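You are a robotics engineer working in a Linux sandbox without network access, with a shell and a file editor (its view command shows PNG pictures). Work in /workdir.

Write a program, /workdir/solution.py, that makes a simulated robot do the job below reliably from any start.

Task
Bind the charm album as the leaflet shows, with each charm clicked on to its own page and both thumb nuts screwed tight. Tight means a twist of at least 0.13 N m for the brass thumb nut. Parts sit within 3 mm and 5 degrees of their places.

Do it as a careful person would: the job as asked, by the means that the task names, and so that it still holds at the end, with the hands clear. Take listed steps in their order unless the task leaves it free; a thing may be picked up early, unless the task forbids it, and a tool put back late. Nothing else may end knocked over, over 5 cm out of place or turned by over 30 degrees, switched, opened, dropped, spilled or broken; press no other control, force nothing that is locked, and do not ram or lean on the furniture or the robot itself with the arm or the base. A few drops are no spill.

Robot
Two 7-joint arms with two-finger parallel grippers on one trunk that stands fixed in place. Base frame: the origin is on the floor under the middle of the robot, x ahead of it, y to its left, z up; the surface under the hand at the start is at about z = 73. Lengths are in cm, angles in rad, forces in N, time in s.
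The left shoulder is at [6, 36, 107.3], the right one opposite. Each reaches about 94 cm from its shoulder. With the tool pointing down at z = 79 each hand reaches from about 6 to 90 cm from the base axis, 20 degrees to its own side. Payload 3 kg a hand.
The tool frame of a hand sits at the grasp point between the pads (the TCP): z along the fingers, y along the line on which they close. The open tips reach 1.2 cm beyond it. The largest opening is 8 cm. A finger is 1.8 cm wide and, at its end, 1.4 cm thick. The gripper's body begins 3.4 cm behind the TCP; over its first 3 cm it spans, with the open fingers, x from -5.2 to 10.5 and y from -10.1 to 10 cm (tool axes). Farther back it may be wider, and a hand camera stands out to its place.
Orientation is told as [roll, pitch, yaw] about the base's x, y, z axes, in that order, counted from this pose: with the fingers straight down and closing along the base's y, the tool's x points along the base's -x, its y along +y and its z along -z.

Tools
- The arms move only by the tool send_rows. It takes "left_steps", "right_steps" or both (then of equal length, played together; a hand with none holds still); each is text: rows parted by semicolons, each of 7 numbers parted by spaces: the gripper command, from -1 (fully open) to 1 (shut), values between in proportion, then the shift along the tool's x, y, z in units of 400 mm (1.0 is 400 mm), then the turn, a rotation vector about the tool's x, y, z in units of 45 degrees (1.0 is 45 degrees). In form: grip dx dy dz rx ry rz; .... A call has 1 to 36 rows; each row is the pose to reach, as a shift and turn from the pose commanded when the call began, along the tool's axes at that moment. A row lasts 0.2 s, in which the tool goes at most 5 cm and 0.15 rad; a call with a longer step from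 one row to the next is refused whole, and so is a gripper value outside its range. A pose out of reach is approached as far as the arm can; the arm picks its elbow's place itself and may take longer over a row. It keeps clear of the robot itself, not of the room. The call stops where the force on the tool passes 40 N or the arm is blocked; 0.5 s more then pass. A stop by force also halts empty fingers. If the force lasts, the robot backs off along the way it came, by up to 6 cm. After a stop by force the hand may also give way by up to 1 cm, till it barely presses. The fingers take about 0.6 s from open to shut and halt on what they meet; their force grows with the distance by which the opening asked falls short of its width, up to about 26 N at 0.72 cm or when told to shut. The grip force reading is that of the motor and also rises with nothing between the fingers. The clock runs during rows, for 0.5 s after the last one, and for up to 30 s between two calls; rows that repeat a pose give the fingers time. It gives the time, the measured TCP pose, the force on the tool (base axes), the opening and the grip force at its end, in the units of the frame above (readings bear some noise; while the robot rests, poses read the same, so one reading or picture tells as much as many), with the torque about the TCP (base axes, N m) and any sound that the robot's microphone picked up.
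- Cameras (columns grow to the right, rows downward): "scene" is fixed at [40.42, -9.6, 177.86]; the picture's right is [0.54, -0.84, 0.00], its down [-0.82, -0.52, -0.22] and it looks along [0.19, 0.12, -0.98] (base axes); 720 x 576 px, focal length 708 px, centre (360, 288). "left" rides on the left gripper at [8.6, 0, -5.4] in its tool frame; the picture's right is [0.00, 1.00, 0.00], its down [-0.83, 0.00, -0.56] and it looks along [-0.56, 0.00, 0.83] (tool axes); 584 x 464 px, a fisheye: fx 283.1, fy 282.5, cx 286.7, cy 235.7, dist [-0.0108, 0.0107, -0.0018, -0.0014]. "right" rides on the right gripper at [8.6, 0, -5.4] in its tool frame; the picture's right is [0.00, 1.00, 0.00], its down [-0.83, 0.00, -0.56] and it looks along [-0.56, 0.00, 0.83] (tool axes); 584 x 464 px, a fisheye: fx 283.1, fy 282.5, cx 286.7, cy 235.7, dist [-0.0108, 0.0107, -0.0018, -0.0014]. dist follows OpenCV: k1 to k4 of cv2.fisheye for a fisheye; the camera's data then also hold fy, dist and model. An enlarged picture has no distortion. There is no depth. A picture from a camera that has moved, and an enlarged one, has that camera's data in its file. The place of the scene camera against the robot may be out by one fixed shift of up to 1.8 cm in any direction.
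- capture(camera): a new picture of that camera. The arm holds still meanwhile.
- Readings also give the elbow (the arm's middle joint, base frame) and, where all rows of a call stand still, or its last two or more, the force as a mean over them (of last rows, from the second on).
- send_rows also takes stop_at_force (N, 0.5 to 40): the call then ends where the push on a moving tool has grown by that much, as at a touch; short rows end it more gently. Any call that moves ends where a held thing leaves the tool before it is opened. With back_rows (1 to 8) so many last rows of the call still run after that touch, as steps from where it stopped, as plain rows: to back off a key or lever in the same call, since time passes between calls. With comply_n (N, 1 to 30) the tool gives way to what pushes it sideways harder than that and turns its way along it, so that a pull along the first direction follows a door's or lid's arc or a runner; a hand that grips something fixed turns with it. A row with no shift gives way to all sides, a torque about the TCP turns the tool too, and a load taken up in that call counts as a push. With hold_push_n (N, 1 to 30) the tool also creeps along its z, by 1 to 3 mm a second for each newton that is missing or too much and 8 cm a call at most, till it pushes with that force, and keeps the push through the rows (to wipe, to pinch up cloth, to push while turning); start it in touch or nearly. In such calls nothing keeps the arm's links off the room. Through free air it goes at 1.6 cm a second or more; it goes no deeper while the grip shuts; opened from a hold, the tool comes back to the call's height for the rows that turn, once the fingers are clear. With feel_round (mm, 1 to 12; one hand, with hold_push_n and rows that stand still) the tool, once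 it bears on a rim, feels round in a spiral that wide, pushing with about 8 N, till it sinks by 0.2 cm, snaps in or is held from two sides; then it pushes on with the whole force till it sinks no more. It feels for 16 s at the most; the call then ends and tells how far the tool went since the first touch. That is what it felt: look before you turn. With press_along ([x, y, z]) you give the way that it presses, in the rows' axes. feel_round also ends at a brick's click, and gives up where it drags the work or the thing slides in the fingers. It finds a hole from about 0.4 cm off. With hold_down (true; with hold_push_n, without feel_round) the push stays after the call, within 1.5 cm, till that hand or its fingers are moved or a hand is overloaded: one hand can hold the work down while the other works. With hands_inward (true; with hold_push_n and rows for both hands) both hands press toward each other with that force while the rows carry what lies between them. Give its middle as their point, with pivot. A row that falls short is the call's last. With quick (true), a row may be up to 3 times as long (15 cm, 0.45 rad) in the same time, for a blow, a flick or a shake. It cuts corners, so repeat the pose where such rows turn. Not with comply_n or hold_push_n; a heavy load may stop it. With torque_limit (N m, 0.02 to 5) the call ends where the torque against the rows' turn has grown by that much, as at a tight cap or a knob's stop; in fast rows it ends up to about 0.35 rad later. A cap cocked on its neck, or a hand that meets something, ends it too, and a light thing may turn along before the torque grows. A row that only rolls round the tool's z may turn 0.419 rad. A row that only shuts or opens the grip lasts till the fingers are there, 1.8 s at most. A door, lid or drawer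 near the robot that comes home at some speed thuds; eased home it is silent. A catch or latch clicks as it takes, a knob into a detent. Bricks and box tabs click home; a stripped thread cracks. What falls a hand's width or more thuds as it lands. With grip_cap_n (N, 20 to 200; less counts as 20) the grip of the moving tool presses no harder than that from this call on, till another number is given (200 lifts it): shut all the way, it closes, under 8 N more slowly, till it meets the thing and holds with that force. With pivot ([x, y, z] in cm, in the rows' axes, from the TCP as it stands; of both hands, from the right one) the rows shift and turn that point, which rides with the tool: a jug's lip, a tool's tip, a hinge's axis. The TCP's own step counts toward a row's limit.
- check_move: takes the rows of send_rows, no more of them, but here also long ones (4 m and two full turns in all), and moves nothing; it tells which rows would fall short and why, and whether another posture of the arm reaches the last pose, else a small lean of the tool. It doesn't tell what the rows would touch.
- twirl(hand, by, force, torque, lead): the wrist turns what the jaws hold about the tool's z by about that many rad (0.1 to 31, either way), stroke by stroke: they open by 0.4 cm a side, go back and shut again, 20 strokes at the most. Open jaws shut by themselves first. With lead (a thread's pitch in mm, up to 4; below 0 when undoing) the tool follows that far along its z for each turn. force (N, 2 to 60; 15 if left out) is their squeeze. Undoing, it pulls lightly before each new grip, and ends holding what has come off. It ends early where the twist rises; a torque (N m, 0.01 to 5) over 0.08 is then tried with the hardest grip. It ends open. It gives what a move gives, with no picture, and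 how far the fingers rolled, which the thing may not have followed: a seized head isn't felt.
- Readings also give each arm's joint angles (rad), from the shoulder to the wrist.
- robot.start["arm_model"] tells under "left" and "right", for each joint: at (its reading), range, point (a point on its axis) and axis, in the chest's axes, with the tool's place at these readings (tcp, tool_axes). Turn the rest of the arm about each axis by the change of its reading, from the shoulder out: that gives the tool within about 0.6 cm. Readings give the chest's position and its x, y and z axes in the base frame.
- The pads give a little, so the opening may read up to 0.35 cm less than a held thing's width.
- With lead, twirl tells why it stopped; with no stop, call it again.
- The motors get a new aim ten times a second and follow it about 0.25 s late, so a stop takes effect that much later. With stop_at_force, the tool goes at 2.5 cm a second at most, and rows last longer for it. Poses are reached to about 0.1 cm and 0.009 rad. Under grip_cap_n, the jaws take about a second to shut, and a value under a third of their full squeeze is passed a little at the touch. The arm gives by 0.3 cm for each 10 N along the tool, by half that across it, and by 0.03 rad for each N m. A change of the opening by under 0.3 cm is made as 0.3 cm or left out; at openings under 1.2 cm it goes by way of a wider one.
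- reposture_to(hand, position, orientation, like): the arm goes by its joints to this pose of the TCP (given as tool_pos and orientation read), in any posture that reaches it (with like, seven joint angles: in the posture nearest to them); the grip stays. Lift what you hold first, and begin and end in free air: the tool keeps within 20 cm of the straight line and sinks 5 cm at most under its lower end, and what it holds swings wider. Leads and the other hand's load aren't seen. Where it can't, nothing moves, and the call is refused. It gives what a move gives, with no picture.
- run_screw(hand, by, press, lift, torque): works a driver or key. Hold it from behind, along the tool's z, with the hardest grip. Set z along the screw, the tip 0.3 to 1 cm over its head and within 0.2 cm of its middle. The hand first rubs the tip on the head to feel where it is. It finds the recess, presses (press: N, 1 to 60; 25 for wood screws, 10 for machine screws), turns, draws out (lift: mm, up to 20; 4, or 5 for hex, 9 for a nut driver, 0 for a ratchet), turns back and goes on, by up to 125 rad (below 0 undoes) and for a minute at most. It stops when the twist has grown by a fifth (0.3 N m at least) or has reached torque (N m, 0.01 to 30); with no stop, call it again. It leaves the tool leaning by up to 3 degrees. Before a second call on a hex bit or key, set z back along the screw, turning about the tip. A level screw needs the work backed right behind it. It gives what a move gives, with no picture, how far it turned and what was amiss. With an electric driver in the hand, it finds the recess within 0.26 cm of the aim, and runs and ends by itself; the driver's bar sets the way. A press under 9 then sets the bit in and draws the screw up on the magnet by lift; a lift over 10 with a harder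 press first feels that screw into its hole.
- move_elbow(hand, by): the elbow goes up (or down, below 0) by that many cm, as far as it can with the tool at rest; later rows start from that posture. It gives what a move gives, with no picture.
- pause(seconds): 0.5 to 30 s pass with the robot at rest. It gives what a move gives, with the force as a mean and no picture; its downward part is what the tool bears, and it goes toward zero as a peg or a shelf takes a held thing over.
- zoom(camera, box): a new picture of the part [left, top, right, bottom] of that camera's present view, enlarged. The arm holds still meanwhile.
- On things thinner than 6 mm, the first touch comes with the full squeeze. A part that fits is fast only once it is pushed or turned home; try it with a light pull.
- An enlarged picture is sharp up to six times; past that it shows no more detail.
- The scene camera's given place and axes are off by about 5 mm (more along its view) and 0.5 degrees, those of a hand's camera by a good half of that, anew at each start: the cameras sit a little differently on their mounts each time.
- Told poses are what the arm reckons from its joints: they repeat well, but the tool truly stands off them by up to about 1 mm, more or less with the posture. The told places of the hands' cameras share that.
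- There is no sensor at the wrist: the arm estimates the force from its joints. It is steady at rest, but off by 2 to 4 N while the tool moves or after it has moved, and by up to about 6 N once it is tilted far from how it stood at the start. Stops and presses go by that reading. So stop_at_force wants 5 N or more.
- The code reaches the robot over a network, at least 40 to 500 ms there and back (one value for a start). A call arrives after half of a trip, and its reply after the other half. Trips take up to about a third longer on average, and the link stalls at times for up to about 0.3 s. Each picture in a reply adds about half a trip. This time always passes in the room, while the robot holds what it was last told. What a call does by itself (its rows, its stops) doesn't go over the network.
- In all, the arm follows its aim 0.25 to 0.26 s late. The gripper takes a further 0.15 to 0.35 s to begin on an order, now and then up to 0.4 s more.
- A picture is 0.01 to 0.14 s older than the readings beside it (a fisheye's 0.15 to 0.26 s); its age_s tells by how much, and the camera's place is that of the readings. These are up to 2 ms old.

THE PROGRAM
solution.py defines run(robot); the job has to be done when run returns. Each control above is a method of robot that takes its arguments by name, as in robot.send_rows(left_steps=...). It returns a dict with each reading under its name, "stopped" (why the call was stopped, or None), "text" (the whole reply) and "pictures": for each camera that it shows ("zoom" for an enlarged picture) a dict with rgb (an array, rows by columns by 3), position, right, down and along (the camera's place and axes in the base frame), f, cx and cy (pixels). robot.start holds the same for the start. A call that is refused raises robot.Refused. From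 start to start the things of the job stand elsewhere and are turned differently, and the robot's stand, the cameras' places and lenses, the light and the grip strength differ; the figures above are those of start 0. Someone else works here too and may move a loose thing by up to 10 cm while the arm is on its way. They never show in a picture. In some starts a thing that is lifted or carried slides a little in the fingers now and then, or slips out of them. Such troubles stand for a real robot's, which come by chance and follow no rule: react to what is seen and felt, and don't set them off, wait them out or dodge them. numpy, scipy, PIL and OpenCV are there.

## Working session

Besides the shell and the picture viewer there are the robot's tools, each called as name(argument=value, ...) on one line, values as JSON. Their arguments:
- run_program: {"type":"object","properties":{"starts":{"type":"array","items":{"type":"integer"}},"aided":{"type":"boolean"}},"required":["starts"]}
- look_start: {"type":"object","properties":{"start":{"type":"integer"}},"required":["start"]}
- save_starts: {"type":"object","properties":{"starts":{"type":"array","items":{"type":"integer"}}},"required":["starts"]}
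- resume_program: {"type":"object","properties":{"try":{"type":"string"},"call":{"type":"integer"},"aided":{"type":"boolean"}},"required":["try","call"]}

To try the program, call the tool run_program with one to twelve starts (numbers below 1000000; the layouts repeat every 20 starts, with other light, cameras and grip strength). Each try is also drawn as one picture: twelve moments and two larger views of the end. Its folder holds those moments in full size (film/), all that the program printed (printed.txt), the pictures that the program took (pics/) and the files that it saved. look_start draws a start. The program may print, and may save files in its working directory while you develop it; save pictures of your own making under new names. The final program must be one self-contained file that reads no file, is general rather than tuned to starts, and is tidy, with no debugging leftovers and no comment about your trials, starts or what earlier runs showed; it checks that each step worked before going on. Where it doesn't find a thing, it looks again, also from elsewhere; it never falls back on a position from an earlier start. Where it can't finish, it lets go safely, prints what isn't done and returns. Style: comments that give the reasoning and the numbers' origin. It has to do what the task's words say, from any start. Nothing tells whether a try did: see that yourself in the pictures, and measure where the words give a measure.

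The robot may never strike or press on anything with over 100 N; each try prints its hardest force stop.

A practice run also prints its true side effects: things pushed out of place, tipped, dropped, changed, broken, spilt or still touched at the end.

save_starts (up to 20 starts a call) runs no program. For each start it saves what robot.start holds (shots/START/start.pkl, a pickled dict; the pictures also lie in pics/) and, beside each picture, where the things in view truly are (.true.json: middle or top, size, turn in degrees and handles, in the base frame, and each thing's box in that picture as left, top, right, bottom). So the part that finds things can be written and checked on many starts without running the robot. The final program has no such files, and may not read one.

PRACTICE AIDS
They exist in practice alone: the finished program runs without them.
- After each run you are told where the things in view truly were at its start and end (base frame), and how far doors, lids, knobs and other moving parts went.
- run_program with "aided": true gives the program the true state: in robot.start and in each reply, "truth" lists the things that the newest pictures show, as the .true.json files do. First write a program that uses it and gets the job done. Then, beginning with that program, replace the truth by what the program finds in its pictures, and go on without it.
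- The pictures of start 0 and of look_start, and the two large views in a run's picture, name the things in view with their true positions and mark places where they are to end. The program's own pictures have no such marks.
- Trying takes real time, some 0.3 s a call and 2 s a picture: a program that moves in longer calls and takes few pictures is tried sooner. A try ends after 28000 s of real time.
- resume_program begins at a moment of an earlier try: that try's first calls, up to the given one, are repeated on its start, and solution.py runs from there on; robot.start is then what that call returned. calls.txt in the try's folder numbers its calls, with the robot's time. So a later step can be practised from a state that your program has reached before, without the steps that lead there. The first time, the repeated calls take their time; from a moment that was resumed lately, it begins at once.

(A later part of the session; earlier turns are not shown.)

```bash
cd /workdir; ls; md5sum solution.py dev/final_039.py; ls runs | tail -12; cat runs/040_start8234/printed.txt | tail -40
```

```text
base.py
dev
exp
fin.sh
last.sh
log.sh
mk.sh
mont.py
pics
runs
shots
show.py
solution.py
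src
start0
v
aae4a7bdabab3312748356317b83191c  solution.py
aae4a7bdabab3312748356317b83191c  dev/final_039.py
035_start7045
035_start7066
037_start7066
038_start7066
039_start8106
039_start8127
039_start8148
039_start8169
040_start8191
040_start8212
040_start8234
040_start8255
The blue page is on its strip, and the gold ring has clicked on to it.
The yellow page is on its strip, and the purple flower has clicked on to it.
The green page is on its strip, and the white hexagon has clicked on to it.
The pink page is on its strip, and the teal sun has clicked on to it.
The black page is on its strip, and the red cog has clicked on to it.
Trying again: the thumb nut doesn't go on.
Trying again: the place for the thumb nut can't be made out.
Trying again: the right arm didn't get to its goal: stopped in row 10 (right hand): the force on the tool passed its limit at 46 N (the readings are from after the stop); the commanded pose is now the measured one.
Trying again: the right arm didn't get to its goal: stopped in row 8 (right hand): the force on the tool passed its limit at 46 N (the readings are from after the stop); the commanded pose is now the measured one.
Trying again: the right arm didn't get to its goal: stopped in row 8 (right hand): the force on the tool passed its limit at 46 N (the readings are from after the stop); the commanded pose is now the measured one.
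Trying again: the thumb nut has to be taken anew to go on the album.
Trying again: the fingers met something beside the thumb nut.
Trying again: the fingers met something beside the thumb nut.
Trying again: the place for the thumb nut can't be made out.
Trying again: the place for the thumb nut can't be made out.
Trying again: the right arm didn't get to its goal: stopped in row 10 (right hand): the force on the tool passed its limit at 40 N (the readings are from after the stop); the commanded pose is now the measured one.
Trying again: the right arm didn't get to its goal: stopped in row 8 (right hand): the force on the tool passed its limit at 42 N (the readings are from after the stop); the commanded pose is now the measured one.
Giving up: the right arm didn't get to its goal: stopped in row 8 (right hand): the force on the tool passed its limit at 42 N (the readings are from after the stop); the commanded pose is now the measured one.
Not done: thumb nut, thumb nut.
```

```bash
cd /workdir; cat src/s8_job.py
```

```text
# --------------------------------------------------------------------------- the job

# Six ways round, each followed by its opposite, so that the loose back cover is not walked to one side.
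AROUND = at_height(polar(1, (0, 180, 60, 240, 120, 300)))
# The posts' pitch as measured, in cm.
PITCH = 0.075
# Twists in N m. The pads slip on a nut at about 0.18, and the reading is off by up to 0.04. So a nut is run
# down to less than that, cinched till the pads slip, and proved with a little more than the 0.13 asked.
RUN_DOWN, CINCH, PROOF = 0.15, 0.25, 0.14
# Jaws 0.45 cm clear of a nut also clear the other post; a TCP 0.9 cm over its middle keeps the tips off the page.
NUT_OPENING, NUT_BITE = 2 * NUT.radius + 0.9, 0.9
# A mishap can cost a step three or four tries: to find the part, lay it down, take it anew and turn it over.
TRIES = 12


class Job(Arms):
    """Takes the parts one by one and binds them."""

    upset = False

    # ----- taking and laying down

    def plan(self, part):
        return plans(part, self.hands, self.bench.seat(part), self.bench.terrain(without=[part]))

    def choose(self, parts):
        """Of parts that are alike: the one in hand or mislaid, else one that the album will wall in, or an easy one."""
        def cost(part):
            if part.held or part.last is not None and part.frame is None:
                return -100.0
            if part.frame is None:
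                return 200.0
            ease = next((grasp.cost for grasp in self.plan(part)), 100.0)
            haste = 30 * (part.last is not None) + 15 * self.is_walled_in(part, len(LEAVES))
            return ease + min(12.0, apart(part.frame, self.bench.album)[0]) - haste

        loose = [part for part in parts if not part.bound]
        return loose[0] if len(loose) == 1 else min(loose, key=cost)

    def approach(self, part):
        """Brings a hand over a part, checks that it lies as thought, and gives the grasp for it."""
        for _ in range(5):
            options = self.plan(part)
            if not options or len(part.failed) > 2:
                self.make_room(part)
                continue
            grasp, planned = options[0], part.frame
            grasp.hand.opening = min(OPEN, grasp.width + 2 * grasp.spare)
            self.travel(grasp.hand, raised(grasp.tool, 3.5))
            sighted = self.sight(grasp.hand, part)
            if not (sighted or self.inspect(part)):
                self.seek(part)
            part.frame = alike(part.shape, part.frame, planned)
            if np.less(apart(planned, part.frame), (0.4, 6)).all():
                grasp = grasp._replace(tool=part.frame @ inv(planned) @ grasp.tool)
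                if not sighted:
                    self.travel(grasp.hand, raised(grasp.tool, 3.5))
                return grasp
        raise Trouble(f"the {part.name} can't be measured well enough")

    def take(self, part):
        """Picks a part up, and gives the hand that holds it."""
        for hand in self.hands:
            if hand.part:
                self.lay_down(hand)
        if part.frame is None or part.rough and not self.inspect(part):
            self.seek(part)
        grasp = self.approach(part)
        hand, aside = grasp.hand, pose(way_out(part, grasp, self.bench))
        debug("grasp", part.name, hand.side, grasp.cost, grasp.width, grasp.spare, hand.wrist(grasp.tool), tilt(grasp.tool), grasp.load[:3, 3], aside[:3, 3])
        hand.move(raised(grasp.tool, 1.3), step=1.2)
        # A page's wall is only 0.3 cm high, so tips that can't get under it go on till they touch.
        shallow = part.shape is PAGE and self.bench.terrain([part]).lift(grasp.tool, grasp.width) > -0.12
        hand.touch(raised(grasp.tool, -0.15 * shallow), step=0.45)
        if hand.tool[2, 3] > grasp.tool[2, 3] + 0.25:
            part.failed.append(grasp.tool)
            for other in self.bench.loose():
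                other.rough |= norm((other.frame - part.frame)[:2, 3]) < other.shape.radius + part.shape.radius + 2
            raise Trouble(f"the fingers met something beside the {part.name}")
        hand.part, hand.load, hand.width = part, grasp.load, grasp.width
        part.frame, part.held, part.balked = None, True, 0
        hand.move(aside @ hand.tool, aside @ raised(hand.tool, 2.5), step=1.0, grip=SHUT)
        if not hand.holds():
            part.failed.append(grasp.tool)
        hand.check_grip()
        self.weigh_up(hand)
        return hand

    def hand_with(self, part):
        return next((hand for hand in self.hands if hand.part is part), None) or self.take(part)

    def let_go(self, hand, frame):
        part, hand.part = hand.part, None
        part.frame, part.held = frame, False
        self.rise(hand, grip=min(OPEN, max(hand.width, hand.gap) + 2 * RELEASE))

    def lay_down(self, hand):
        """Lays the held part on a free spot of the board, if it can on one from which it goes straight on."""
        part, bench = hand.part, self.bench
        options = list(islice(resting_places(part, hand, bench), 0, 60, 5))
        if not options:
            raise Trouble(f"there is no room to lay the {part.name} down")
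        now, later = bench.terrain(), bench.terrain(more=[bench.stack_solid(len(LEAVES))])

        def serves(option):
            lying = copy(part)
            lying.frame = option[1]
            return any(direct_plans(lying, bench.seat(part), now, grasps(lying, self.hands, later)[:30]))

        tool, frame = next(filter(serves, options), options[0])
        debug("lay down", part.name, apply(inv(bench.board), frame[:3, 3]), tilt(tool @ hand.load))
        self.travel(hand, raised(tool, 1.5))
        hand.touch(tool, step=0.45)
        part.rough, part.last = not (is_flat(hand.tool @ hand.load) and hand.holds()), frame[:3, 3]
        self.let_go(hand, frame)

    def turn_over(self, giver):
        """Passes a part that is held the wrong way up to the other hand, face to face, and gives that hand."""
        part, board = giver.part, self.bench.board
        taker = next(hand for hand in self.hands if hand is not giver)
        # Both tools lie level, rolled by 45 degrees so that their jaws cross; each then needs 10 cm under it.
        lying = -45 * giver.sign, (-giver.sign * np.pi / 2, 0, 0)
        self.travel(giver, tool_pose((board[0, 3] - 10, 0, board[2, 3] + 14), *lying))
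        self.weigh_up(giver)
        frame = giver.tool @ giver.load
        # A nut is narrower than a finger, so round it the two hands' tips can't pass each other.
        depth = max(1.0, 2 * TIP + 0.1 - giver.load[2, 3]) if part.shape is NUT else 1.0
        tool = tool_pose(frame[:3, 3] + depth * giver.tool[:3, 2], 45 * taker.sign, np.negative(lying[1]))
        width = 2 * np.abs(part.shape.solid @ frame[:3, :3].T @ tool[:3, 1]).max()
        taker.opening = width + 1.4
        self.travel(taker, tool @ pose((0, 0, -6)))
        try:
            taker.move(tool @ pose((0, 0, -1.5)), step=1.5)
            taker.touch(tool)
            debug("meet", change(tool, taker.tool), width, view=taker.look(frame[:3, 3], 3.0), shape=part.shape, frame=frame)
            taker.move(taker.tool, grip=SHUT)
            taker.part, taker.load, taker.width = part, inv(taker.tool) @ frame, width
        finally:
            leaver = giver if taker.holds() else taker
            debug("met", taker.gap, taker.reply[taker.side + "_wrist_force"], taker.holds())
            leaver.part = None
            leaver.move(leaver.tool @ pose((0, 0, -8)), step=2.0, grip=width + 1.4)
        if leaver is taker:
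            raise Trouble(f"the {taker.side} hand gets no hold of the {part.name}")
        self.weigh_up(taker)
        return taker

    def shove(self, part, hand, start, stop, end):
        """Pushes a part along with the shut fingertips, and finds it again."""
        debug("shove", part.name, hand.side, apply(inv(self.bench.board), [start[:3, 3], stop[:3, 3]]), hand.wrist(start))
        hand.opening = SHUT
        self.travel(hand, raised(start, 2.5))
        hand.touch(start, stop, step=0.45)
        part.lose(end)
        self.rise(hand, 1.0)
        self.seek(part)

    def make_room(self, part):
        """For a part that no hand gets at: pushes it into the open, or moves the neighbour that bars the way."""
        bench = self.bench
        part.failed.clear()
        options = shoves(part, self.hands, bench)
        if options:
            # Each time another way is tried.
            part.shoved += 1
            return self.shove(part, *options[5 * (part.shoved - 1) % len(options)])
        others = sorted((other for other in bench.loose() if other is not part),
                        key=lambda other: (other.shape is PAGE, apart(other.frame, part.frame)[0]))
        for other in others:
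            if (apart(other.frame, part.frame)[0] < 12 and self.plan(other)
                    and grasps(part, self.hands, bench.terrain(without=[part, other]))):
                return self.lay_down(self.take(other))
        # It may be no part at all but a piece of the leaflet, so the search starts afresh.
        bench.doubted.append(part.frame[:3, 3])
        part.lose(None)
        raise Trouble(f"no hand can get at the {part.name}")

    def is_walled_in(self, part, level):
        """Whether no hand could get at a part, or at a nut upright, once the album has that many leaves."""
        if part.frame is None or apart(part.frame, self.bench.album)[0] > 16:
            return False
        terrain = self.bench.terrain([part] + self.bench.pages[:level], [self.bench.stack_solid(level)])
        return not any(part.shape is not NUT or is_flat(grasp.tool) for grasp in grasps(part, self.hands, terrain))

    def regain(self):
        """After a mishap: lifts the hands clear, and notes what has left the jaws or sits wrongly in them."""
        for hand in self.hands:
            # A charm that has clicked would lift its page off the album.
            if hand.part and hand.part.bound:
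                self.let_go(hand, self.bench.seat(hand.part))
            place = hand.part and (hand.tool @ hand.load)[:3, 3]
            # The jaws are set first: left shut on a nut that is on its thread, they would lift the album.
            self.rise(hand, 2.0 if hand.reply["stopped"] else 0.0, grip=hand.opening)
            if hand.part and not hand.holds():
                hand.move(raised(hand.tool, 1.0))
                if hand.gap < 0.2:
                    hand.part.lose(place)
                    hand.part = None
                elif not hand.holds():
                    hand.width = hand.gap
                    self.lay_down(hand)

    def persist(self, step, *arguments, tries=TRIES):
        """Tries a step till it has worked, and gathers up after each mishap."""
        for hand in self.hands:
            hand.beyond.clear()
        for _ in range(tries):
            try:
                if self.upset:
                    self.regain()
                    self.upset = False
                return step(*arguments)
            # A fit can also break down on a useless picture; the next try takes new ones.
            except (Trouble, ValueError, cv2.error) as trouble:
                print(f"Trying again: {trouble}.")
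                last, self.upset = trouble, True
        raise Trouble(last)

    # ----- putting parts on the album

    def way_in(self, hand):
        """The tool's pose with the held part on its seat, and how far over that it has to stop."""
        bench, part = self.bench, hand.part
        way = placing(part, hand, hand.load, hand.width, bench.seat(part), bench.terrain())
        if way is None or part.balked > 2:
            self.lay_down(hand)
            raise Trouble(f"the {part.name} has to be taken anew to go on the album")
        return way[1:]

    def peck(self, hand, tool, end, enough):
        """Lowers the held part to end cm over its seat; it counts as on once it is under enough.

        Where it lands on a tip, it lifts and tries round about, 0.15 cm aside, which is what the pointed
        tips forgive. Where it catches on the ledge, it is rocked to and fro under a light push.
        """
        def height():
            hand.check_grip()
            return hand.tool[2, 3] - tool[2, 3]

        level = entry(hand.part)
        for aim in [tool] + [pose(0.15 * way) @ tool for way in AROUND]:
            above = raised(aim, level + 0.25)
            hand.touch(raised(hand.tool, max(0.0, level + 0.25 - height())), above, above, raised(aim, end))
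            debug("peck", (aim - tool)[:2, 3], (hand.tool - aim)[:2, 3], height(), level, end, hand.reply[hand.side + "_wrist_force"])
            if height() < max(enough, level - 0.5):
                break
        # The arm gives 0.05 cm for each newton, so these depths push with 4 to 10 N.
        for sway, depth in ((0.2, 0.2), (0.3, 0.35), (0.3, 0.5)):
            if enough <= height() < level - 0.5:
                low = raised(aim, height() - depth)
                hand.move(low, *[pose(sway * way) @ low for way in AROUND], low, step=0.25, stop_at_force=25)
                debug("rock", sway, (hand.tool - low)[:3, 3], height(), hand.reply["stopped"] and hand.reply["stopped"][:20], hand.reply[hand.side + "_wrist_force"])
                hand.touch(raised(aim, end))
                debug("rocked", height())
        if height() >= enough:
            raise Trouble(f"the {hand.part.name} doesn't go on")

    def set_on(self, hand):
        """Brings the held part down over its posts or its pin."""
        part = hand.part
        part.balked += 1
        self.find_seat(hand, self.way_in(hand)[0])
        self.travel(hand, raised(self.way_in(hand)[0], entry(part) + 1.0))
        self.weigh_up(hand)
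        tool, short = self.way_in(hand)
        if np.greater(apart(hand.tool, raised(tool, entry(part) + 1.0)), (0.5, 4)).any():
            self.travel(hand, raised(tool, entry(part) + 1.0))
        if len(part.shape.holes) > 1:
            self.peck(hand, tool, short + 0.05, short + 0.3)
        else:
            self.peck(hand, tool, -0.4, entry(part) / 2)
        # The hand may also have come down because the part gave way between the pads.
        self.weigh_up(hand)
        seat, frame = raised(self.bench.seat(part), short), hand.tool @ hand.load
        if apart(seat, frame)[0] > 0.6 or tilt(frame) > 7:
            raise Trouble(f"the {part.name} has shifted in the fingers")

    def is_seated(self, hand, part):
        """Looks at a part's seat. If it isn't well on it, notes where it is instead, or that it is lost."""
        seat = self.bench.seat(part)
        hole = pose((part.shape.holes[0, 0], 0, 0))
        for count in (1, 2):
            views = self.looks(hand, apply(seat, part.shape.solid), hand.tool, count, margin=1.5)
            frame, share = fit_seated(part, seat, views)
            debug("seated", part.name, share, change(seat @ hole, frame @ hole), view=views, shape=part.shape, frame=frame)
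            if share > 0.5 and apart(seat @ hole, frame @ hole)[0] < 0.45 and twisted(part.shape, seat, frame) < 4.5:
                # One picture tells height and tilt less well than the stack's own measures do.
                part.frame = levelled(frame, seat[2, 3])
                return True
        if share > 0.5:
            part.frame = frame
        else:
            part.lose(seat[:3, 3])
        return False

    @staticmethod
    def push_home(hand, *pushes):
        """Pushes down till a charm snaps, which takes 12 to 22 N.

        The arm passes a stop by some 4 N, and must stay under the 40 N at which it backs off by itself
        and would pull the charm off again.
        """
        for push in pushes:
            if "snap" not in hand.sounds:
                stopped = hand.move(raised(hand.tool, -push / 14), step=0.15, stop_at_force=push)
                debug("push", push, str(stopped)[:18], hand.sounds, hand.tool[:3, 3], hand.reply[hand.side + "_wrist_force"])
                if not stopped:
                    hand.move(raised(hand.tool, push / 14 - 0.25), step=0.5)

    def tap_down(self, hand, part):
        """Presses with the shut fingertips on a charm, or between the posts on a strip or a page that hangs there."""
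        seat, terrain = self.bench.seat(part), self.bench.terrain(without=[part])
        top = apply(seat, (part.shape.holes[0, 0], 0, part.shape.thick / 2))
        tools = [tool_pose(top + UP * TIP, heading(seat) + side) for side in ((0, 180) if part.page else (90, -90))]
        tool = min(tools, key=lambda tool: (not hand.reaches(tool), strain(hand, tool)))
        hand.opening = SHUT
        self.travel(hand, raised(tool, entry(part) + 0.5))
        hand.touch(raised(tool, max(0.0, terrain.body_lift(tool))), step=0.45)
        if part.page:
            self.push_home(hand, 19, 27)
        self.rise(hand)

    def thread(self, parts):
        """Puts a strip or a page over both posts."""
        part = self.choose(parts)
        # One that slipped out over the posts may have slid down them.
        fell = part.frame is None and not part.held and part.last is not None
        if fell and norm((part.last - self.bench.seat(part)[:3, 3])[:2]) < 1.5:
            hand = self.nearest(tool_pose(part.last))
        else:
            hand = self.hand_with(part)
            self.set_on(hand)
            self.let_go(hand, self.bench.seat(part))
        for _ in range(3):
            if self.is_seated(hand, part):
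                part.bound = True
                return
            if part.frame is None:
                self.seek(part)
                break
            self.tap_down(hand, part)
        raise Trouble(f"the {part.name} isn't down on the album")

    def press_on(self, charm):
        """Presses a charm on to its pin till it snaps, and gives the hand. The charm under the page bears the push."""
        hand = self.hand_with(charm)
        # Held askew by over 11 degrees it is laid down and taken anew before it is turned over.
        if hand.load[2, 2] > 0.98:
            hand = self.turn_over(hand)
        hand.sounds.clear()
        try:
            self.set_on(hand)
            # Pushed any harder it would only slide up the pads; the shut fingertips can't slip.
            self.push_home(hand, 19)
            self.let_go(hand, self.bench.seat(charm))
            if "snap" not in hand.sounds:
                self.tap_down(hand, charm)
        finally:
            charm.bound = "snap" in hand.sounds and "pop" not in hand.sounds
        if not charm.bound:
            raise Trouble(f"the {charm.name} doesn't click")
        return hand

    def spin(self, charm, angle):
        """Turns a clicked charm on its pin by that many degrees, if the hand has room for that."""
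        terrain, pin = self.bench.terrain(without=[charm]), pose(charm.frame[:3, 3])
        swing = pin @ turn("z", angle) @ inv(pin)
        options = sorted(grasps(charm, self.hands, terrain), key=lambda grasp: grasp.cost - 3 * grasp.hand.is_out())
        for _, hand, tool, width, spare, load in options:
            if hand.reaches(swing @ tool) and terrain.lift(swing @ tool, width, RELEASE) < 0:
                hand.opening = width + 2 * spare
                self.travel(hand, raised(tool, 2.5))
                if not hand.touch(tool, step=0.45):
                    hand.part, hand.load, hand.width = charm, load, width
                    hand.move(swing @ hand.tool, grip=SHUT)
                    debug("spun", charm.name, angle, hand.side, hand.gap, hand.reply["stopped"], hand.sounds)
                    self.let_go(hand, swing @ charm.frame)
                self.rise(hand)
                return

    def click(self, charm):
        """Clicks a charm on, sees that it sits there, and sets it straight: it may spin as it is pushed."""
        hand = self.nearest(tool_pose(self.bench.seat(charm)[:3, 3])) if charm.bound else self.press_on(charm)
        seat = self.bench.seat(charm)
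        for _ in range(3):
            self.is_seated(hand, charm)
            if charm.frame is None:
                self.seek(charm)
            if apart(seat, charm.frame)[0] > 1.0:
                charm.bound = False
                raise Trouble(f"the {charm.name} has come off again")
            charm.frame = alike(charm.shape, levelled(charm.frame, seat[2, 3]), seat)
            # Of the 5 degrees allowed, the page's own play on the posts takes 2.
            angle = heading(inv(charm.frame) @ seat)
            if abs(angle) < 3:
                return
            self.spin(charm, angle)
        print(f"The {charm.name} may sit a little askew on its pin.")

    def start_nut(self, nut, down):
        """Sets a nut on its post, and gives the hand that is round it."""
        hand = self.hand_with(nut)
        self.set_on(hand)
        seat, tight = self.bench.seat(nut), self.bench.album @ down
        if (hand.tool @ hand.load)[2, 3] > seat[2, 3] - 0.2:
            hand.part, nut.held, nut.frame = None, False, seat
            return hand
        # Its faces look alike, but from one of them it slides over the thread without taking it.
        # It is gripped anew by its upper half, which leaves the lower to the other hand.
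        hand.move(raised(hand.tool, tight[2, 3] + TIP + 0.1 - hand.tool[2, 3]), grip=NUT_OPENING)
        hand.load, nut.balked = inv(hand.tool) @ tight, 0
        hand.move(raised(hand.tool, 2.0), step=1.0, grip=SHUT)
        hand.check_grip()
        self.turn_over(hand)
        raise Trouble(f"the {nut.name} had to be turned over")

    @staticmethod
    def twirl(hand, nut, tight, by, torque):
        """Turns the nut at the jaws by that many rad at most. Says whether it met that twist."""
        # The strokes let the hand wander by a millimetre, so it is set on the nut's axis again.
        over = pose(nut.frame[:3, 3] + UP * NUT_BITE, hand.tool[:3, :3])
        if hand.opening != SHUT or apart(hand.tool, over)[0] > 0.25:
            hand.move(over, step=0.3, grip=NUT_OPENING, stop_at_force=7)
        hand.opening = NUT_OPENING
        stopped = hand.note(hand.ask("twirl", hand=hand.side, by=by, force=15, torque=torque, lead=10 * PITCH))
        sunk = hand.reply["fingers rolled"] * PITCH / (2 * np.pi)
        nut.frame = raised(tight, max(0.0, nut.frame[2, 3] - tight[2, 3] - sunk))
        debug("twirl", torque, stopped, hand.reply["fingers rolled"], hand.reply["strokes"], (hand.tool - nut.frame)[:3, 3], hand.gap, hand.sounds)
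        return "torque asked" in str(stopped)

    def run_down(self, hand, nut, tight):
        """Turns a nut down, some 40 rad, and says whether a fresh short turn then proves it tight."""
        for _ in range(12):
            # A weak grip may slip before the twist is met, so it also goes on once the nut should be down.
            if self.twirl(hand, nut, tight, 5.2, RUN_DOWN) or apart(nut.frame, tight)[0] < 0.01:
                self.twirl(hand, nut, tight, 1.2, CINCH)
                if self.twirl(hand, nut, tight, 1.0, PROOF):
                    return True
        return False

    def screw(self, nuts, foot):
        """Sets a nut on the post at that foot and turns it down tight. One that is on it is never pulled."""
        bench = self.bench
        for nut in nuts:
            nut.seat = nut.seat if nut.bound else nut_seat(foot)
        top, down = bench.album @ nut_seat(foot), pose((*foot, STACK + NUT.thick / 2))
        nut = next((nut for nut in nuts if nut.frame is not None and apart(nut.frame, top)[0] < 0.9), None)
        if nut:
            tool = tool_pose(nut.frame[:3, 3] + UP * NUT_BITE, heading(bench.album) + 90)
            hand = self.nearest(tool)
            hand.opening = NUT_OPENING
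            self.travel(hand, raised(tool, 2.0))
        else:
            nut = self.choose(nuts)
            hand = self.start_nut(nut, down)
        tight = bench.album @ down
        reached = self.run_down(hand, nut, tight)
        self.rise(hand, grip=NUT_OPENING)
        views = self.looks(hand, nut.solid(), hand.tool, 2, margin=1.2)
        frame, share = locate(NUT, views, [raised(tight, z) for z in np.arange(-0.2, 1.0, 0.1)],
                              grid(span(0.3, 0.1), span(0.3, 0.1), [0]), LEVEL * (1, 1, 3, 10, 10, 1), guess=nut.frame)
        debug("nut", share, change(tight, frame), view=views, shape=NUT, frame=frame)
        if share > 0.45:
            nut.frame = frame
        elif not reached:
            nut.lose(top[:3, 3])
            self.seek(nut)
        # The pictures give its height to 0.1 cm, and half of its way down the thread is 0.25.
        nut.bound = reached and nut.frame[2, 3] < tight[2, 3] + 0.25
        if not nut.bound:
            raise Trouble(f"the {nut.name} isn't tight on the album")

    # ----- the whole

    def move_aside(self, part):
        if part.held or part.frame is None or apart(part.frame, self.bench.album)[0] < 16:
            self.lay_down(self.hand_with(part))

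    def bind_album(self):
        bench = self.bench
        self.survey()
        for part in sorted((part for part in bench.loose() if part.rough), key=lambda part: part.frame[1, 3]):
            self.persist(self.inspect, part)
        for level, part in [*enumerate(bench.charms, 1), *((len(LEAVES), part) for part in bench.nuts + bench.strips)]:
            # Such a strip is simply used first. If a part can't be moved now, it may be once others are gone.
            if self.is_walled_in(part, level) and not (part.shape is STRIP and self.plan(part)):
                with suppress(Trouble):
                    self.persist(self.move_aside, part, tries=3)
        for level, (page, charm) in enumerate(zip(bench.pages, bench.charms)):
            debug("leaf", level, job=self)
            for strip in bench.strips:
                strip.seat = strip.seat if strip.bound else strip_seat(level)
            self.persist(self.thread, bench.strips)
            self.persist(self.thread, [page])
            self.persist(self.click, charm)
            print(f"The {page.name} is on its strip, and the {charm.name} has clicked on to it.")
        for foot in PAGE.holes[:2]:
            debug("nut", foot, job=self)
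            self.persist(self.screw, bench.nuts, foot)
            print(f"A thumb nut is down on the album and bears {PROOF} N m.")

    def clear_hands(self):
        """Lays down what a hand still holds, at worst right under it, and takes both hands away from the work."""
        for hand in self.hands:
            if hand.part:
                with suppress(Trouble):
                    self.lay_down(hand)
            if hand.part:
                hand.touch(raised(hand.tool, self.bench.board[2, 3] + TABLE_Z - hand.tool[2, 3]), step=0.45)
                self.let_go(hand, hand.tool @ hand.load)
            if hand.is_out():
                self.travel(hand, hand.home)


def run(robot):
    job = Job(robot)
    try:
        job.bind_album()
    except Trouble as trouble:
        print(f"Giving up: {trouble}.")
    if job.bench.board is not None:
        try:
            job.persist(job.clear_hands)
        except Trouble as trouble:
            print(f"The hands are not clear: {trouble}.")
    left = [part.name for part in job.bench.parts if not part.bound]
    print("Not done: " + ", ".join(left) + "." if left else "The album is bound and both nuts are tight.")
```

```bash
cd /workdir; cat src/s7_arms.py; sed -n 345,420p runs/040_start8234/calls.txt | cut -c1-260
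```

```text
# --------------------------------------------------------------------------- moving and looking

class Arms:
    """The two hands over the bench. One works at a time; the other waits at its own side."""

    def __init__(self, robot):
        self.hands = [Hand(robot, "left"), Hand(robot, "right")]
        self.bench = Bench()

    def nearest(self, tool):
        """The hand for that pose: the one at work while it reaches, else the nearer."""
        return min(self.hands, key=lambda hand: (not hand.reaches(tool), hand.stretch(tool) - 10 * hand.is_out()))

    def clearance(self, hand, tool, terrain):
        gaps = hand.gap, hand.gap if hand.part else hand.opening
        lift = terrain.lift(tool, min(gaps), abs(gaps[1] - gaps[0]) / 2)
        if hand.part:
            lift = max(lift, terrain.sunk(apply(tool @ hand.load, hand.part.shape.solid), terrain.wide))
        return -lift

    def rise(self, hand, least=0.0, **options):
        """Goes straight up, by least cm or more, till the hand and its load are clear of everything."""
        height = max(least, 1.6 - self.clearance(hand, hand.tool, self.bench.terrain()))
        if height > 0 or options:
            hand.move(raised(hand.tool, height), step=1.5, **options)

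    def travel(self, hand, goal):
        """Goes up, across and down, 1.5 cm over everything and no higher, so what slips out falls little."""
        for other in self.hands:
            # An arm whose first joint has swung past 1.7 of its 2.9 rad goes home too, to unwind there.
            due = abs(hand.joints[0]) > 1.7 if other is hand else other.is_out() and not other.part
            if due and goal is not hand.home:
                self.travel(other, other.home)
        # Once the arm has been stopped or has fallen short, it allows for something that isn't on the map.
        terrain, headroom = self.bench.terrain(), 4.0 if hand.beyond else 1.5
        stops = [hand.tool] + hand.way([goal], 3.5, 0.135)
        fine = [hand.tool] + hand.way(stops[1:], 0.9, 0.04)
        needs = np.array([tool[2, 3] + max(0.0, headroom - self.clearance(hand, tool, terrain)) for tool in fine])
        reach = len(fine) // (len(stops) - 1) + 1
        for i, at in enumerate(np.linspace(0, len(fine) - 1, len(stops)).round().astype(int)):
            near = slice(max(0, at - reach), at + reach + 1)
            low = [need for need, tool in zip(needs[near], fine[near]) if need > tool[2, 3]]
            stops[i] = raised(stops[i], max(low + [stops[i][2, 3]]) - stops[i][2, 3])
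        # The arm cuts corners, so it dwells at the top of a climb and of a descent.
        first = [stops[0]] * 2 if stops[0][2, 3] > hand.tool[2, 3] + 0.1 else []
        last = [stops[-1], goal] if stops[-1][2, 3] > goal[2, 3] + 0.1 else []
        # A picture is a quarter second old, so the arm also rests a little at its goal.
        stopped = hand.move(*first, *stops[1:], *last, goal, goal)
        if not stopped and np.greater(apart(hand.tool, goal), (0.4, 2)).any():
            debug("short", hand.side, change(goal, hand.tool), hand.joints, hand.stretch(goal), hand.wrist(goal))
            stopped = hand.move(goal, goal)
        if goal is hand.home and not stopped:
            hand.unwind()
        hand.check_grip()
        if stopped or np.greater(apart(hand.tool, goal), (0.7, 3)).any():
            hand.beyond.append(goal)
            raise Trouble(f"the {hand.side} arm didn't get to its goal: {stopped or 'it fell short'}")

    def vantages(self, hand, points, stance):
        """Poses of the tool, turned as in stance, from which its camera sees the points; with their costs."""
        middle = (points.max(0) + points.min(0)) / 2
        for offset in grid(span(10, 2), span(10, 2), (11, 14, 18, 24)):
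            tool = pose(middle + offset - stance[:3, :3] @ hand.mount[:3, 3], stance[:3, :3])
            camera = tool @ hand.mount
            if -offset @ camera[:3, 2] > 0.67 * norm(offset) and hand.reaches(tool):
                # Some 20 degrees off the vertical a picture shows heights and still pins the place well.
                slant = np.degrees(np.arctan2(norm(offset[:2]), offset[2]))
                aside = np.degrees(np.arccos(-offset @ camera[:3, 2] / norm(offset)))
                view = View(hand.lens, camera, self.bench.screens() + hand.screens(tool))
                hidden = 1 - view.shows(points, 20).mean()
                yield 20 * hidden + abs(slant - 20) / 10 + aside / 30 + offset[2] / 4, tool

    def look(self, hand, points, margin):
        view = hand.look(points, margin)
        view.screens += self.bench.screens()
        return view

    def looks(self, hand, points, stance, count, margin=0.8, needed=True):
        """Pictures of the points from count places some way apart, the tool turned as in stance if it can be."""
        terrain = self.bench.terrain()
        views, used, options = [], [], []
        for yaw in (0, 90, -90, 180):
            options += self.vantages(hand, points, turn("z", yaw) @ stance)
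            while len(views) < count:
                options.sort(key=lambda option: option[0] + norm((option[1] - hand.tool)[:3, 3]) / 20)
                tool = next((tool for cost, tool in options if (cost < 16 or yaw == 180)
                             and all(norm(((tool - other) @ hand.mount)[:2, 3]) > 5 for other in used)
                             and self.clearance(hand, tool, terrain) > 1.5), None)
                if tool is None:
                    break
                used.append(tool)
                self.travel(hand, tool)
                views.append(self.look(hand, points, margin))
            if views:
                break
        if needed and not views:
            raise Trouble(f"the {hand.side} hand finds no place to look from")
        return views

    def overview(self, x, y, hand=None):
        """A picture some 40 cm square round that place on the board, from 38 cm up; with its hand and pose."""
        tool = tool_pose(apply(self.bench.board, (x, y - 4, 32.3)), heading(self.bench.board) + 90)
        hand = hand or self.nearest(tool)
        self.travel(hand, tool)
        # This part of the fisheye's picture lies between straight down and the fingers.
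        return hand.picture([147, 0, 427, 280]), hand, hand.tool

    # ----- the first survey

    def calibrate(self, hand, page):
        """Finds the true place of a hand's camera, which is told only to about half a centimetre."""
        shots = []
        for offset in ((0, 0, 11), (-6, 5, 11), (-6, -5, 14)):
            self.travel(hand, tool_pose(page.frame[:3, 3] + offset))
            shots.append((hand.look(page.solid(), 1.8), hand.tool))
        pads = pad_edges(hand.gap)
        sides = [View(hand.look(apply(hand.tool, (0, side * 4.6, 0.2)), 2.0).picture, hand.mount) for side in (1, -1)]
        shift, share = locate(pads, sides, [pose(p) for p in grid(*[span(1.2, 0.4)] * 3)],
                              grid(*[span(0.25, 0.05)] * 3), np.array([1, 1, 1, 0.01, 0.01, 0.01]), 0.05, 4)
        mount = inv(shift) @ hand.mount
        for view, tool in shots:
            view.camera = tool @ mount
        frames = [raised(page.frame, z) @ turn("z", yaw) for z, yaw in grid(span(0.8, 0.4), span(3, 1))]
        lying, _ = locate(PAGE, [view for view, _ in shots], frames, grid(span(1.8, 0.1), span(1.8, 0.1), [0]),
                          LEVEL * (1, 1, 5, 1, 1, 1))
        mount, lying, fit = fit_mount(mount, pads, [(view, np.eye(4)) for view in sides],
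                                      levelled(lying, lying[2, 3]), shots)
        debug("calibrated", hand.side, share, fit, lying[:3, 3], untwist(inv(hand.mount) @ mount))
        if min(share, fit) < 0.7:
            return False
        hand.mount, page.frame = mount, lying
        return True

    def set_board(self, board):
        self.bench.board = self.bench.album = board
        for page in self.bench.pages:
            page.frame = board @ RAILS[page.colour]

    def spot_board(self):
        """Finds the board roughly in both fisheyes' whole pictures, taken from well over the leaflet's top."""
        for ahead in (54, 44, 64):
            for hand in self.hands:
                hand.move(tool_pose((ahead, 24 * hand.sign, TABLE_HEIGHT + 37)), step=3.5)
            board = find_board([hand.picture() for hand in self.hands], TABLE_HEIGHT)
            if board is not None:
                return board
        raise Trouble("the board with the pages can't be found")

    def survey(self):
        """Calibrates both cameras, and finds the board, the leaflet and the loose parts."""
        bench = self.bench
        self.set_board(self.spot_board())
        shots, heights = [], []
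        for hand in self.hands:
            shots += [self.overview(-x * hand.sign, -2, hand) for x in (11, 33)]
            # A black page's edges hardly show against their own shadow, so it is no good for this.
            near = sorted((page for page in bench.pages if page.colour != "black"),
                          key=lambda page: norm(page.frame[:3, 3] - hand.shoulder))[:2]
            page = next((page for page in near * 2 if self.calibrate(hand, page)), None)
            if page is None:
                raise Trouble(f"the {hand.side} camera can't be calibrated")
            heights.append(page.frame[2, 3] - RAILS[page.colour][2, 3])
        for view, hand, tool in shots:
            view.camera = tool @ hand.mount
        views = [view for view, _, _ in shots]
        board = fit_board(views, levelled(bench.board, np.mean(heights)))
        if board is None:
            views += [self.overview(x, -6)[0] for x in (22, 0, -22)]
            board = fit_board(views, levelled(bench.board, np.mean(heights)))
        if board is None:
            raise Trouble("the board's edges can't be made out")
        self.set_board(levelled(board, np.mean(heights)))
        for view, hand, _ in shots[::2]:
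            hand.cast = view.grey(bench.greys())
        bench.leaflet = fit_leaflet(views, bench.board)
        debug("board", bench.board[:3, 3], heading(bench.board), bench.leaflet is not None)
        find_parts(bench, views)
        if any(part.frame is None for part in bench.parts):
            find_parts(bench, [self.overview(x, 2)[0] for x in (38, 20, 0, -20, -38)])

    # ----- single parts

    def inspect(self, part):
        """Takes a close look at a part that may lie askew. Says whether it is there."""
        place, stance = part.frame[:3, 3], turn("z", heading(self.bench.board) + 90) @ DOWN
        hand = self.nearest(pose(place + 8 * UP) @ stance)
        views = self.looks(hand, part.solid(), stance, 2, margin=2.2, needed=False)
        frame, share, fill, _ = fit_loose(self.bench, part, views, place, 1.8, close=True)
        debug("inspected", part.name, share, fill, tilt(frame) if share else 0, view=views, shape=part.shape, frame=frame)
        if share < 0.45 or share + fill / 2 < 0.72 or not self.bench.admits(part.shape, frame):
            self.bench.doubted.append(place)
            part.lose(place)
            return False
        part.frame, part.rough = frame, False
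        return True

    def seek(self, part):
        """Looks for a lost part: round its last place, then all over; on the board, the pages and the album."""
        rounds = [[(x, y) for x in xs] for xs, y in (((-33, -11, 11, 33), -2), ((42, 22, 0, -22, -42), -7),
                                                     ((-27, -5, 5, 27), 3))]
        if part.last is not None:
            x, y, _ = apply(inv(self.bench.board), part.last)
            rounds.insert(0, [(x + aside, np.clip(y, -7, 3)) for aside in (-7, 7)])
        for places in rounds:
            views = [self.overview(*place)[0] for place in places]
            debug("seek", part.name, view=views)
            for height in (None, RAILS_Z + 0.7, self.bench.stack() + 0.6):
                find_parts(self.bench, views, height)
                if part.frame is not None and self.inspect(part):
                    return
        raise Trouble(f"the {part.name} can't be found")

    def sight(self, hand, part):
        """Measures a part anew from where the hand is, as someone may have moved it. Says whether it could."""
        view, shape = self.look(hand, part.solid(), 1.2), part.shape
        frames = [part.frame @ turn("z", yaw) for yaw in span(4, 1 if shape is PAGE else 4)]
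        doubt = LEVEL * (1, 1, 0.4, 1, 1, 1) if is_flat(part.frame) else np.repeat([0.15, 0.1], 3)
        frame, share = locate(shape, [view], frames, grid(span(0.6, 0.1), span(0.6, 0.1), [0]), doubt, guess=part.frame)
        debug("sight", part.name, share, (frame - part.frame)[:3, 3], view=view, shape=shape, frame=frame)
        seen = share > 0.6 and view.shows(part.solid()).mean() > 0.5
        if seen:
            part.frame = frame
        return seen

    def weigh_up(self, hand):
        """Measures how the held part sits between the pads, as it may have turned or slid there."""
        shape = hand.part.shape
        view = hand.look(apply(hand.tool @ hand.load, shape.solid), 1.0)
        view.screens.pop()
        load, share = held_fit(shape, view, hand.tool, hand.load)
        debug("held", hand.part.name, share, load[:3, 3], change(hand.load, load), hand.gap, hand.reply[hand.side + "_gripper_force"], tool=hand.tool, load=hand.load, view=view, shape=shape, frame=hand.tool @ load)
        if share > 0.5:
            hand.load = inv(hand.tool) @ facing(hand.part, hand.tool @ load, [view], self.bench.greys())
        return share > 0.5

    def find_seat(self, hand, stance):
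        """Measures what the held part goes on to: the back cover has play in its jig, and a page on the posts."""
        bench, page = self.bench, hand.part.page
        album = levelled(bench.album, bench.board[2, 3])
        if page:
            shape, expected, doubt = PAGE, levelled(page.frame, (album @ page.seat)[2, 3]), LEVEL * (1, 1, 1, 4, 4, 1)
            points = apply(expected, PAGE.solid[PAGE.solid[:, 0] > -2])
            spine = pose((SPINE_X, 0, 0))
            frames = [expected @ spine @ turn("z", yaw) @ inv(spine) for yaw in span(3, 1.5)]
        else:
            feet = [foot for foot in PAGE.holes[:2]
                    if not any(nut.bound and np.allclose(nut.seat[:2, 3], foot) for nut in bench.nuts)]
            shape, expected = Posts(feet, bench.stack()), album @ pose(Posts.ORIGIN)
            # The jig keeps the album's heading better than two posts, only 4 cm apart, can tell it.
            doubt, frames = LEVEL * (1, 1, 1, 1, 1, 0.006), [expected]
            heights = np.linspace(max(bench.stack(), 2.5), POST_HEIGHT, 5)
            points = apply(album, np.vstack([at_height(feet, height) for height in heights]))
        views = self.looks(hand, points, stance, 2)
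        frame, share = locate(shape, views, frames, grid(span(0.5, 0.05), span(0.5, 0.05), span(0.15, 0.05)),
                              doubt, 0.05, guess=expected)
        debug("seat", share, change(expected, frame), view=views, shape=shape, frame=frame)
        # Two views may disagree by a millimetre, which slanting ones turn into a wrong height and place.
        # So the fit is moved half way to where each view alone puts it at the known height.
        alone = [refine(shape, [view], frame, doubt * (1, 1, 0.02, 1, 1, 1), REACHES, expected) for view in views]
        if max(share, min(fits for _, fits in alone)) < 0.45:
            raise Trouble(f"the place for the {hand.part.name} can't be made out")
        frame = frame @ twist(np.mean([untwist(inv(frame) @ one) * (fits > 0.6) for one, fits in alone], 0) / 2)
        if page:
            page.frame = levelled(frame, (frame @ hand.part.seat)[2, 3] - hand.part.seat[2, 3])
        else:
            bench.album = frame @ pose(-Posts.ORIGIN)
345 586.0 s send_rows
346 588.4 s send_rows
347 588.5 s zoom
348 591.4 s send_rows
349 591.5 s zoom
350 593.2 s send_rows
351 593.3 s zoom
352 596.1 s send_rows
353 596.2 s zoom
354 598.9 s send_rows
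355 600.9 s send_rows
356 603.0 s send_rows
357 604.9 s send_rows
358 606.9 s send_rows
359 608.7 s send_rows
360 610.5 s send_rows
361 612.0 s send_rows
362 613.6 s send_rows
363 615.7 s send_rows
364 615.8 s zoom
365 617.5 s send_rows
366 617.6 s zoom
367 619.3 s send_rows
368 620.7 s send_rows
369 624.4 s send_rows
370 625.8 s send_rows
371 627.4 s send_rows
372 630.6 s send_rows
373 632.1 s send_rows
374 633.7 s send_rows
375 637.0 s send_rows
376 638.4 s send_rows
377 640.0 s send_rows
378 644.0 s send_rows
379 645.3 s send_rows
380 647.1 s send_rows
381 648.6 s send_rows
382 650.0 s send_rows
383 655.5 s send_rows
384 661.2 s send_rows
385 661.3 s zoom
386 667.3 s send_rows
387 671.8 s send_rows
388 671.9 s zoom
389 673.5 s send_rows
390 674.5 s send_rows
391 676.0 s send_rows
392 677.6 s send_rows
393 682.2 s send_rows
394 682.3 s zoom
395 684.0 s send_rows
396 684.1 s zoom
397 688.7 s send_rows
398 694.4 s send_rows
399 694.5 s zoom
400 696.0 s send_rows
401 697.2 s send_rows
402 698.8 s send_rows
403 700.3 s send_rows
404 707.0 s send_rows
405 711.1 s send_rows
406 711.2 s zoom
407 712.9 s send_rows
408 713.0 s zoom
409 716.5 s send_rows
410 716.6 s zoom
411 717.9 s send_rows
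412 719.3 s send_rows
413 721.8 s send_rows
414 721.9 s zoom
415 725.3 s send_rows
416 725.4 s zoom
417 727.1 s send_rows
418 727.2 s zoom
419 728.9 s send_rows
420 730.4 s send_rows
```

```bash
cd /workdir; ls runs/040_start8234/pics | grep png | tail -50 | tr '\n' ' '; cat mont.py; ls runs/040_start8234
```

```text
298_zoom.png 302_zoom.png 305_zoom.png 307_zoom.png 309_zoom.png 311_zoom.png 319_zoom.png 322_zoom.png 326_zoom.png 328_zoom.png 330_zoom.png 332_zoom.png 334_zoom.png 337_zoom.png 341_zoom.png 343_zoom.png 345_zoom.png 350_zoom.png 352_zoom.png 354_zoom.png 357_zoom.png 361_zoom.png 364_zoom.png 366_zoom.png 370_zoom.png 372_zoom.png 374_zoom.png 377_zoom.png 379_zoom.png 383_zoom.png 385_zoom.png 389_zoom.png 391_zoom.png 393_zoom.png 395_zoom.png 407_zoom.png 409_zoom.png 429_zoom.png 433_zoom.png 439_zoom.png 441_zoom.png 444_zoom.png 452_zoom.png 454_zoom.png 456_zoom.png 460_zoom.png 462_zoom.png 464_zoom.png 468_zoom.png 470_zoom.png import sys,cv2,numpy as np
def mont(files,out,cols=2,scale=1.0):
    ims=[cv2.imread(f) if isinstance(f,str) else f for f in files]
    ims=[cv2.resize(i,None,fx=scale,fy=scale,interpolation=cv2.INTER_AREA if scale<1 else cv2.INTER_CUBIC) for i in ims]
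    H=max(i.shape[0] for i in ims);W=max(i.shape[1] for i in ims)
    rows=(len(ims)+cols-1)//cols
    o=np.zeros((rows*H,cols*W,3),np.uint8)
    for k,i in enumerate(ims):
        o[k//cols*H:k//cols*H+i.shape[0],k%cols*W:k%cols*W+i.shape[1]]=i
        if isinstance(files[k],str): cv2.putText(o,files[k].split('/')[-1][:-4],(k%cols*W+3,k//cols*H+12),0,0.45,(0,255,255),1)
    cv2.imwrite(out,o)
if __name__=='__main__':
    mont(sys.argv[4:],sys.argv[1],int(sys.argv[2]),float(sys.argv[3]))
calls.txt
film
film.png
pics
printed.txt
solution.py
```

```bash
cd /workdir; P=runs/040_start8234/pics; python3 mont.py v/a.png 4 0.62 $P/377_zoom.png $P/379_zoom.png $P/383_zoom.png $P/385_zoom.png $P/389_zoom.png $P/391_zoom.png $P/393_zoom.png $P/395_zoom.png $P/407_zoom.png $P/409_zoom.png $P/429_zoom.png $P/433_zoom.png
```

```text
(no output)
```

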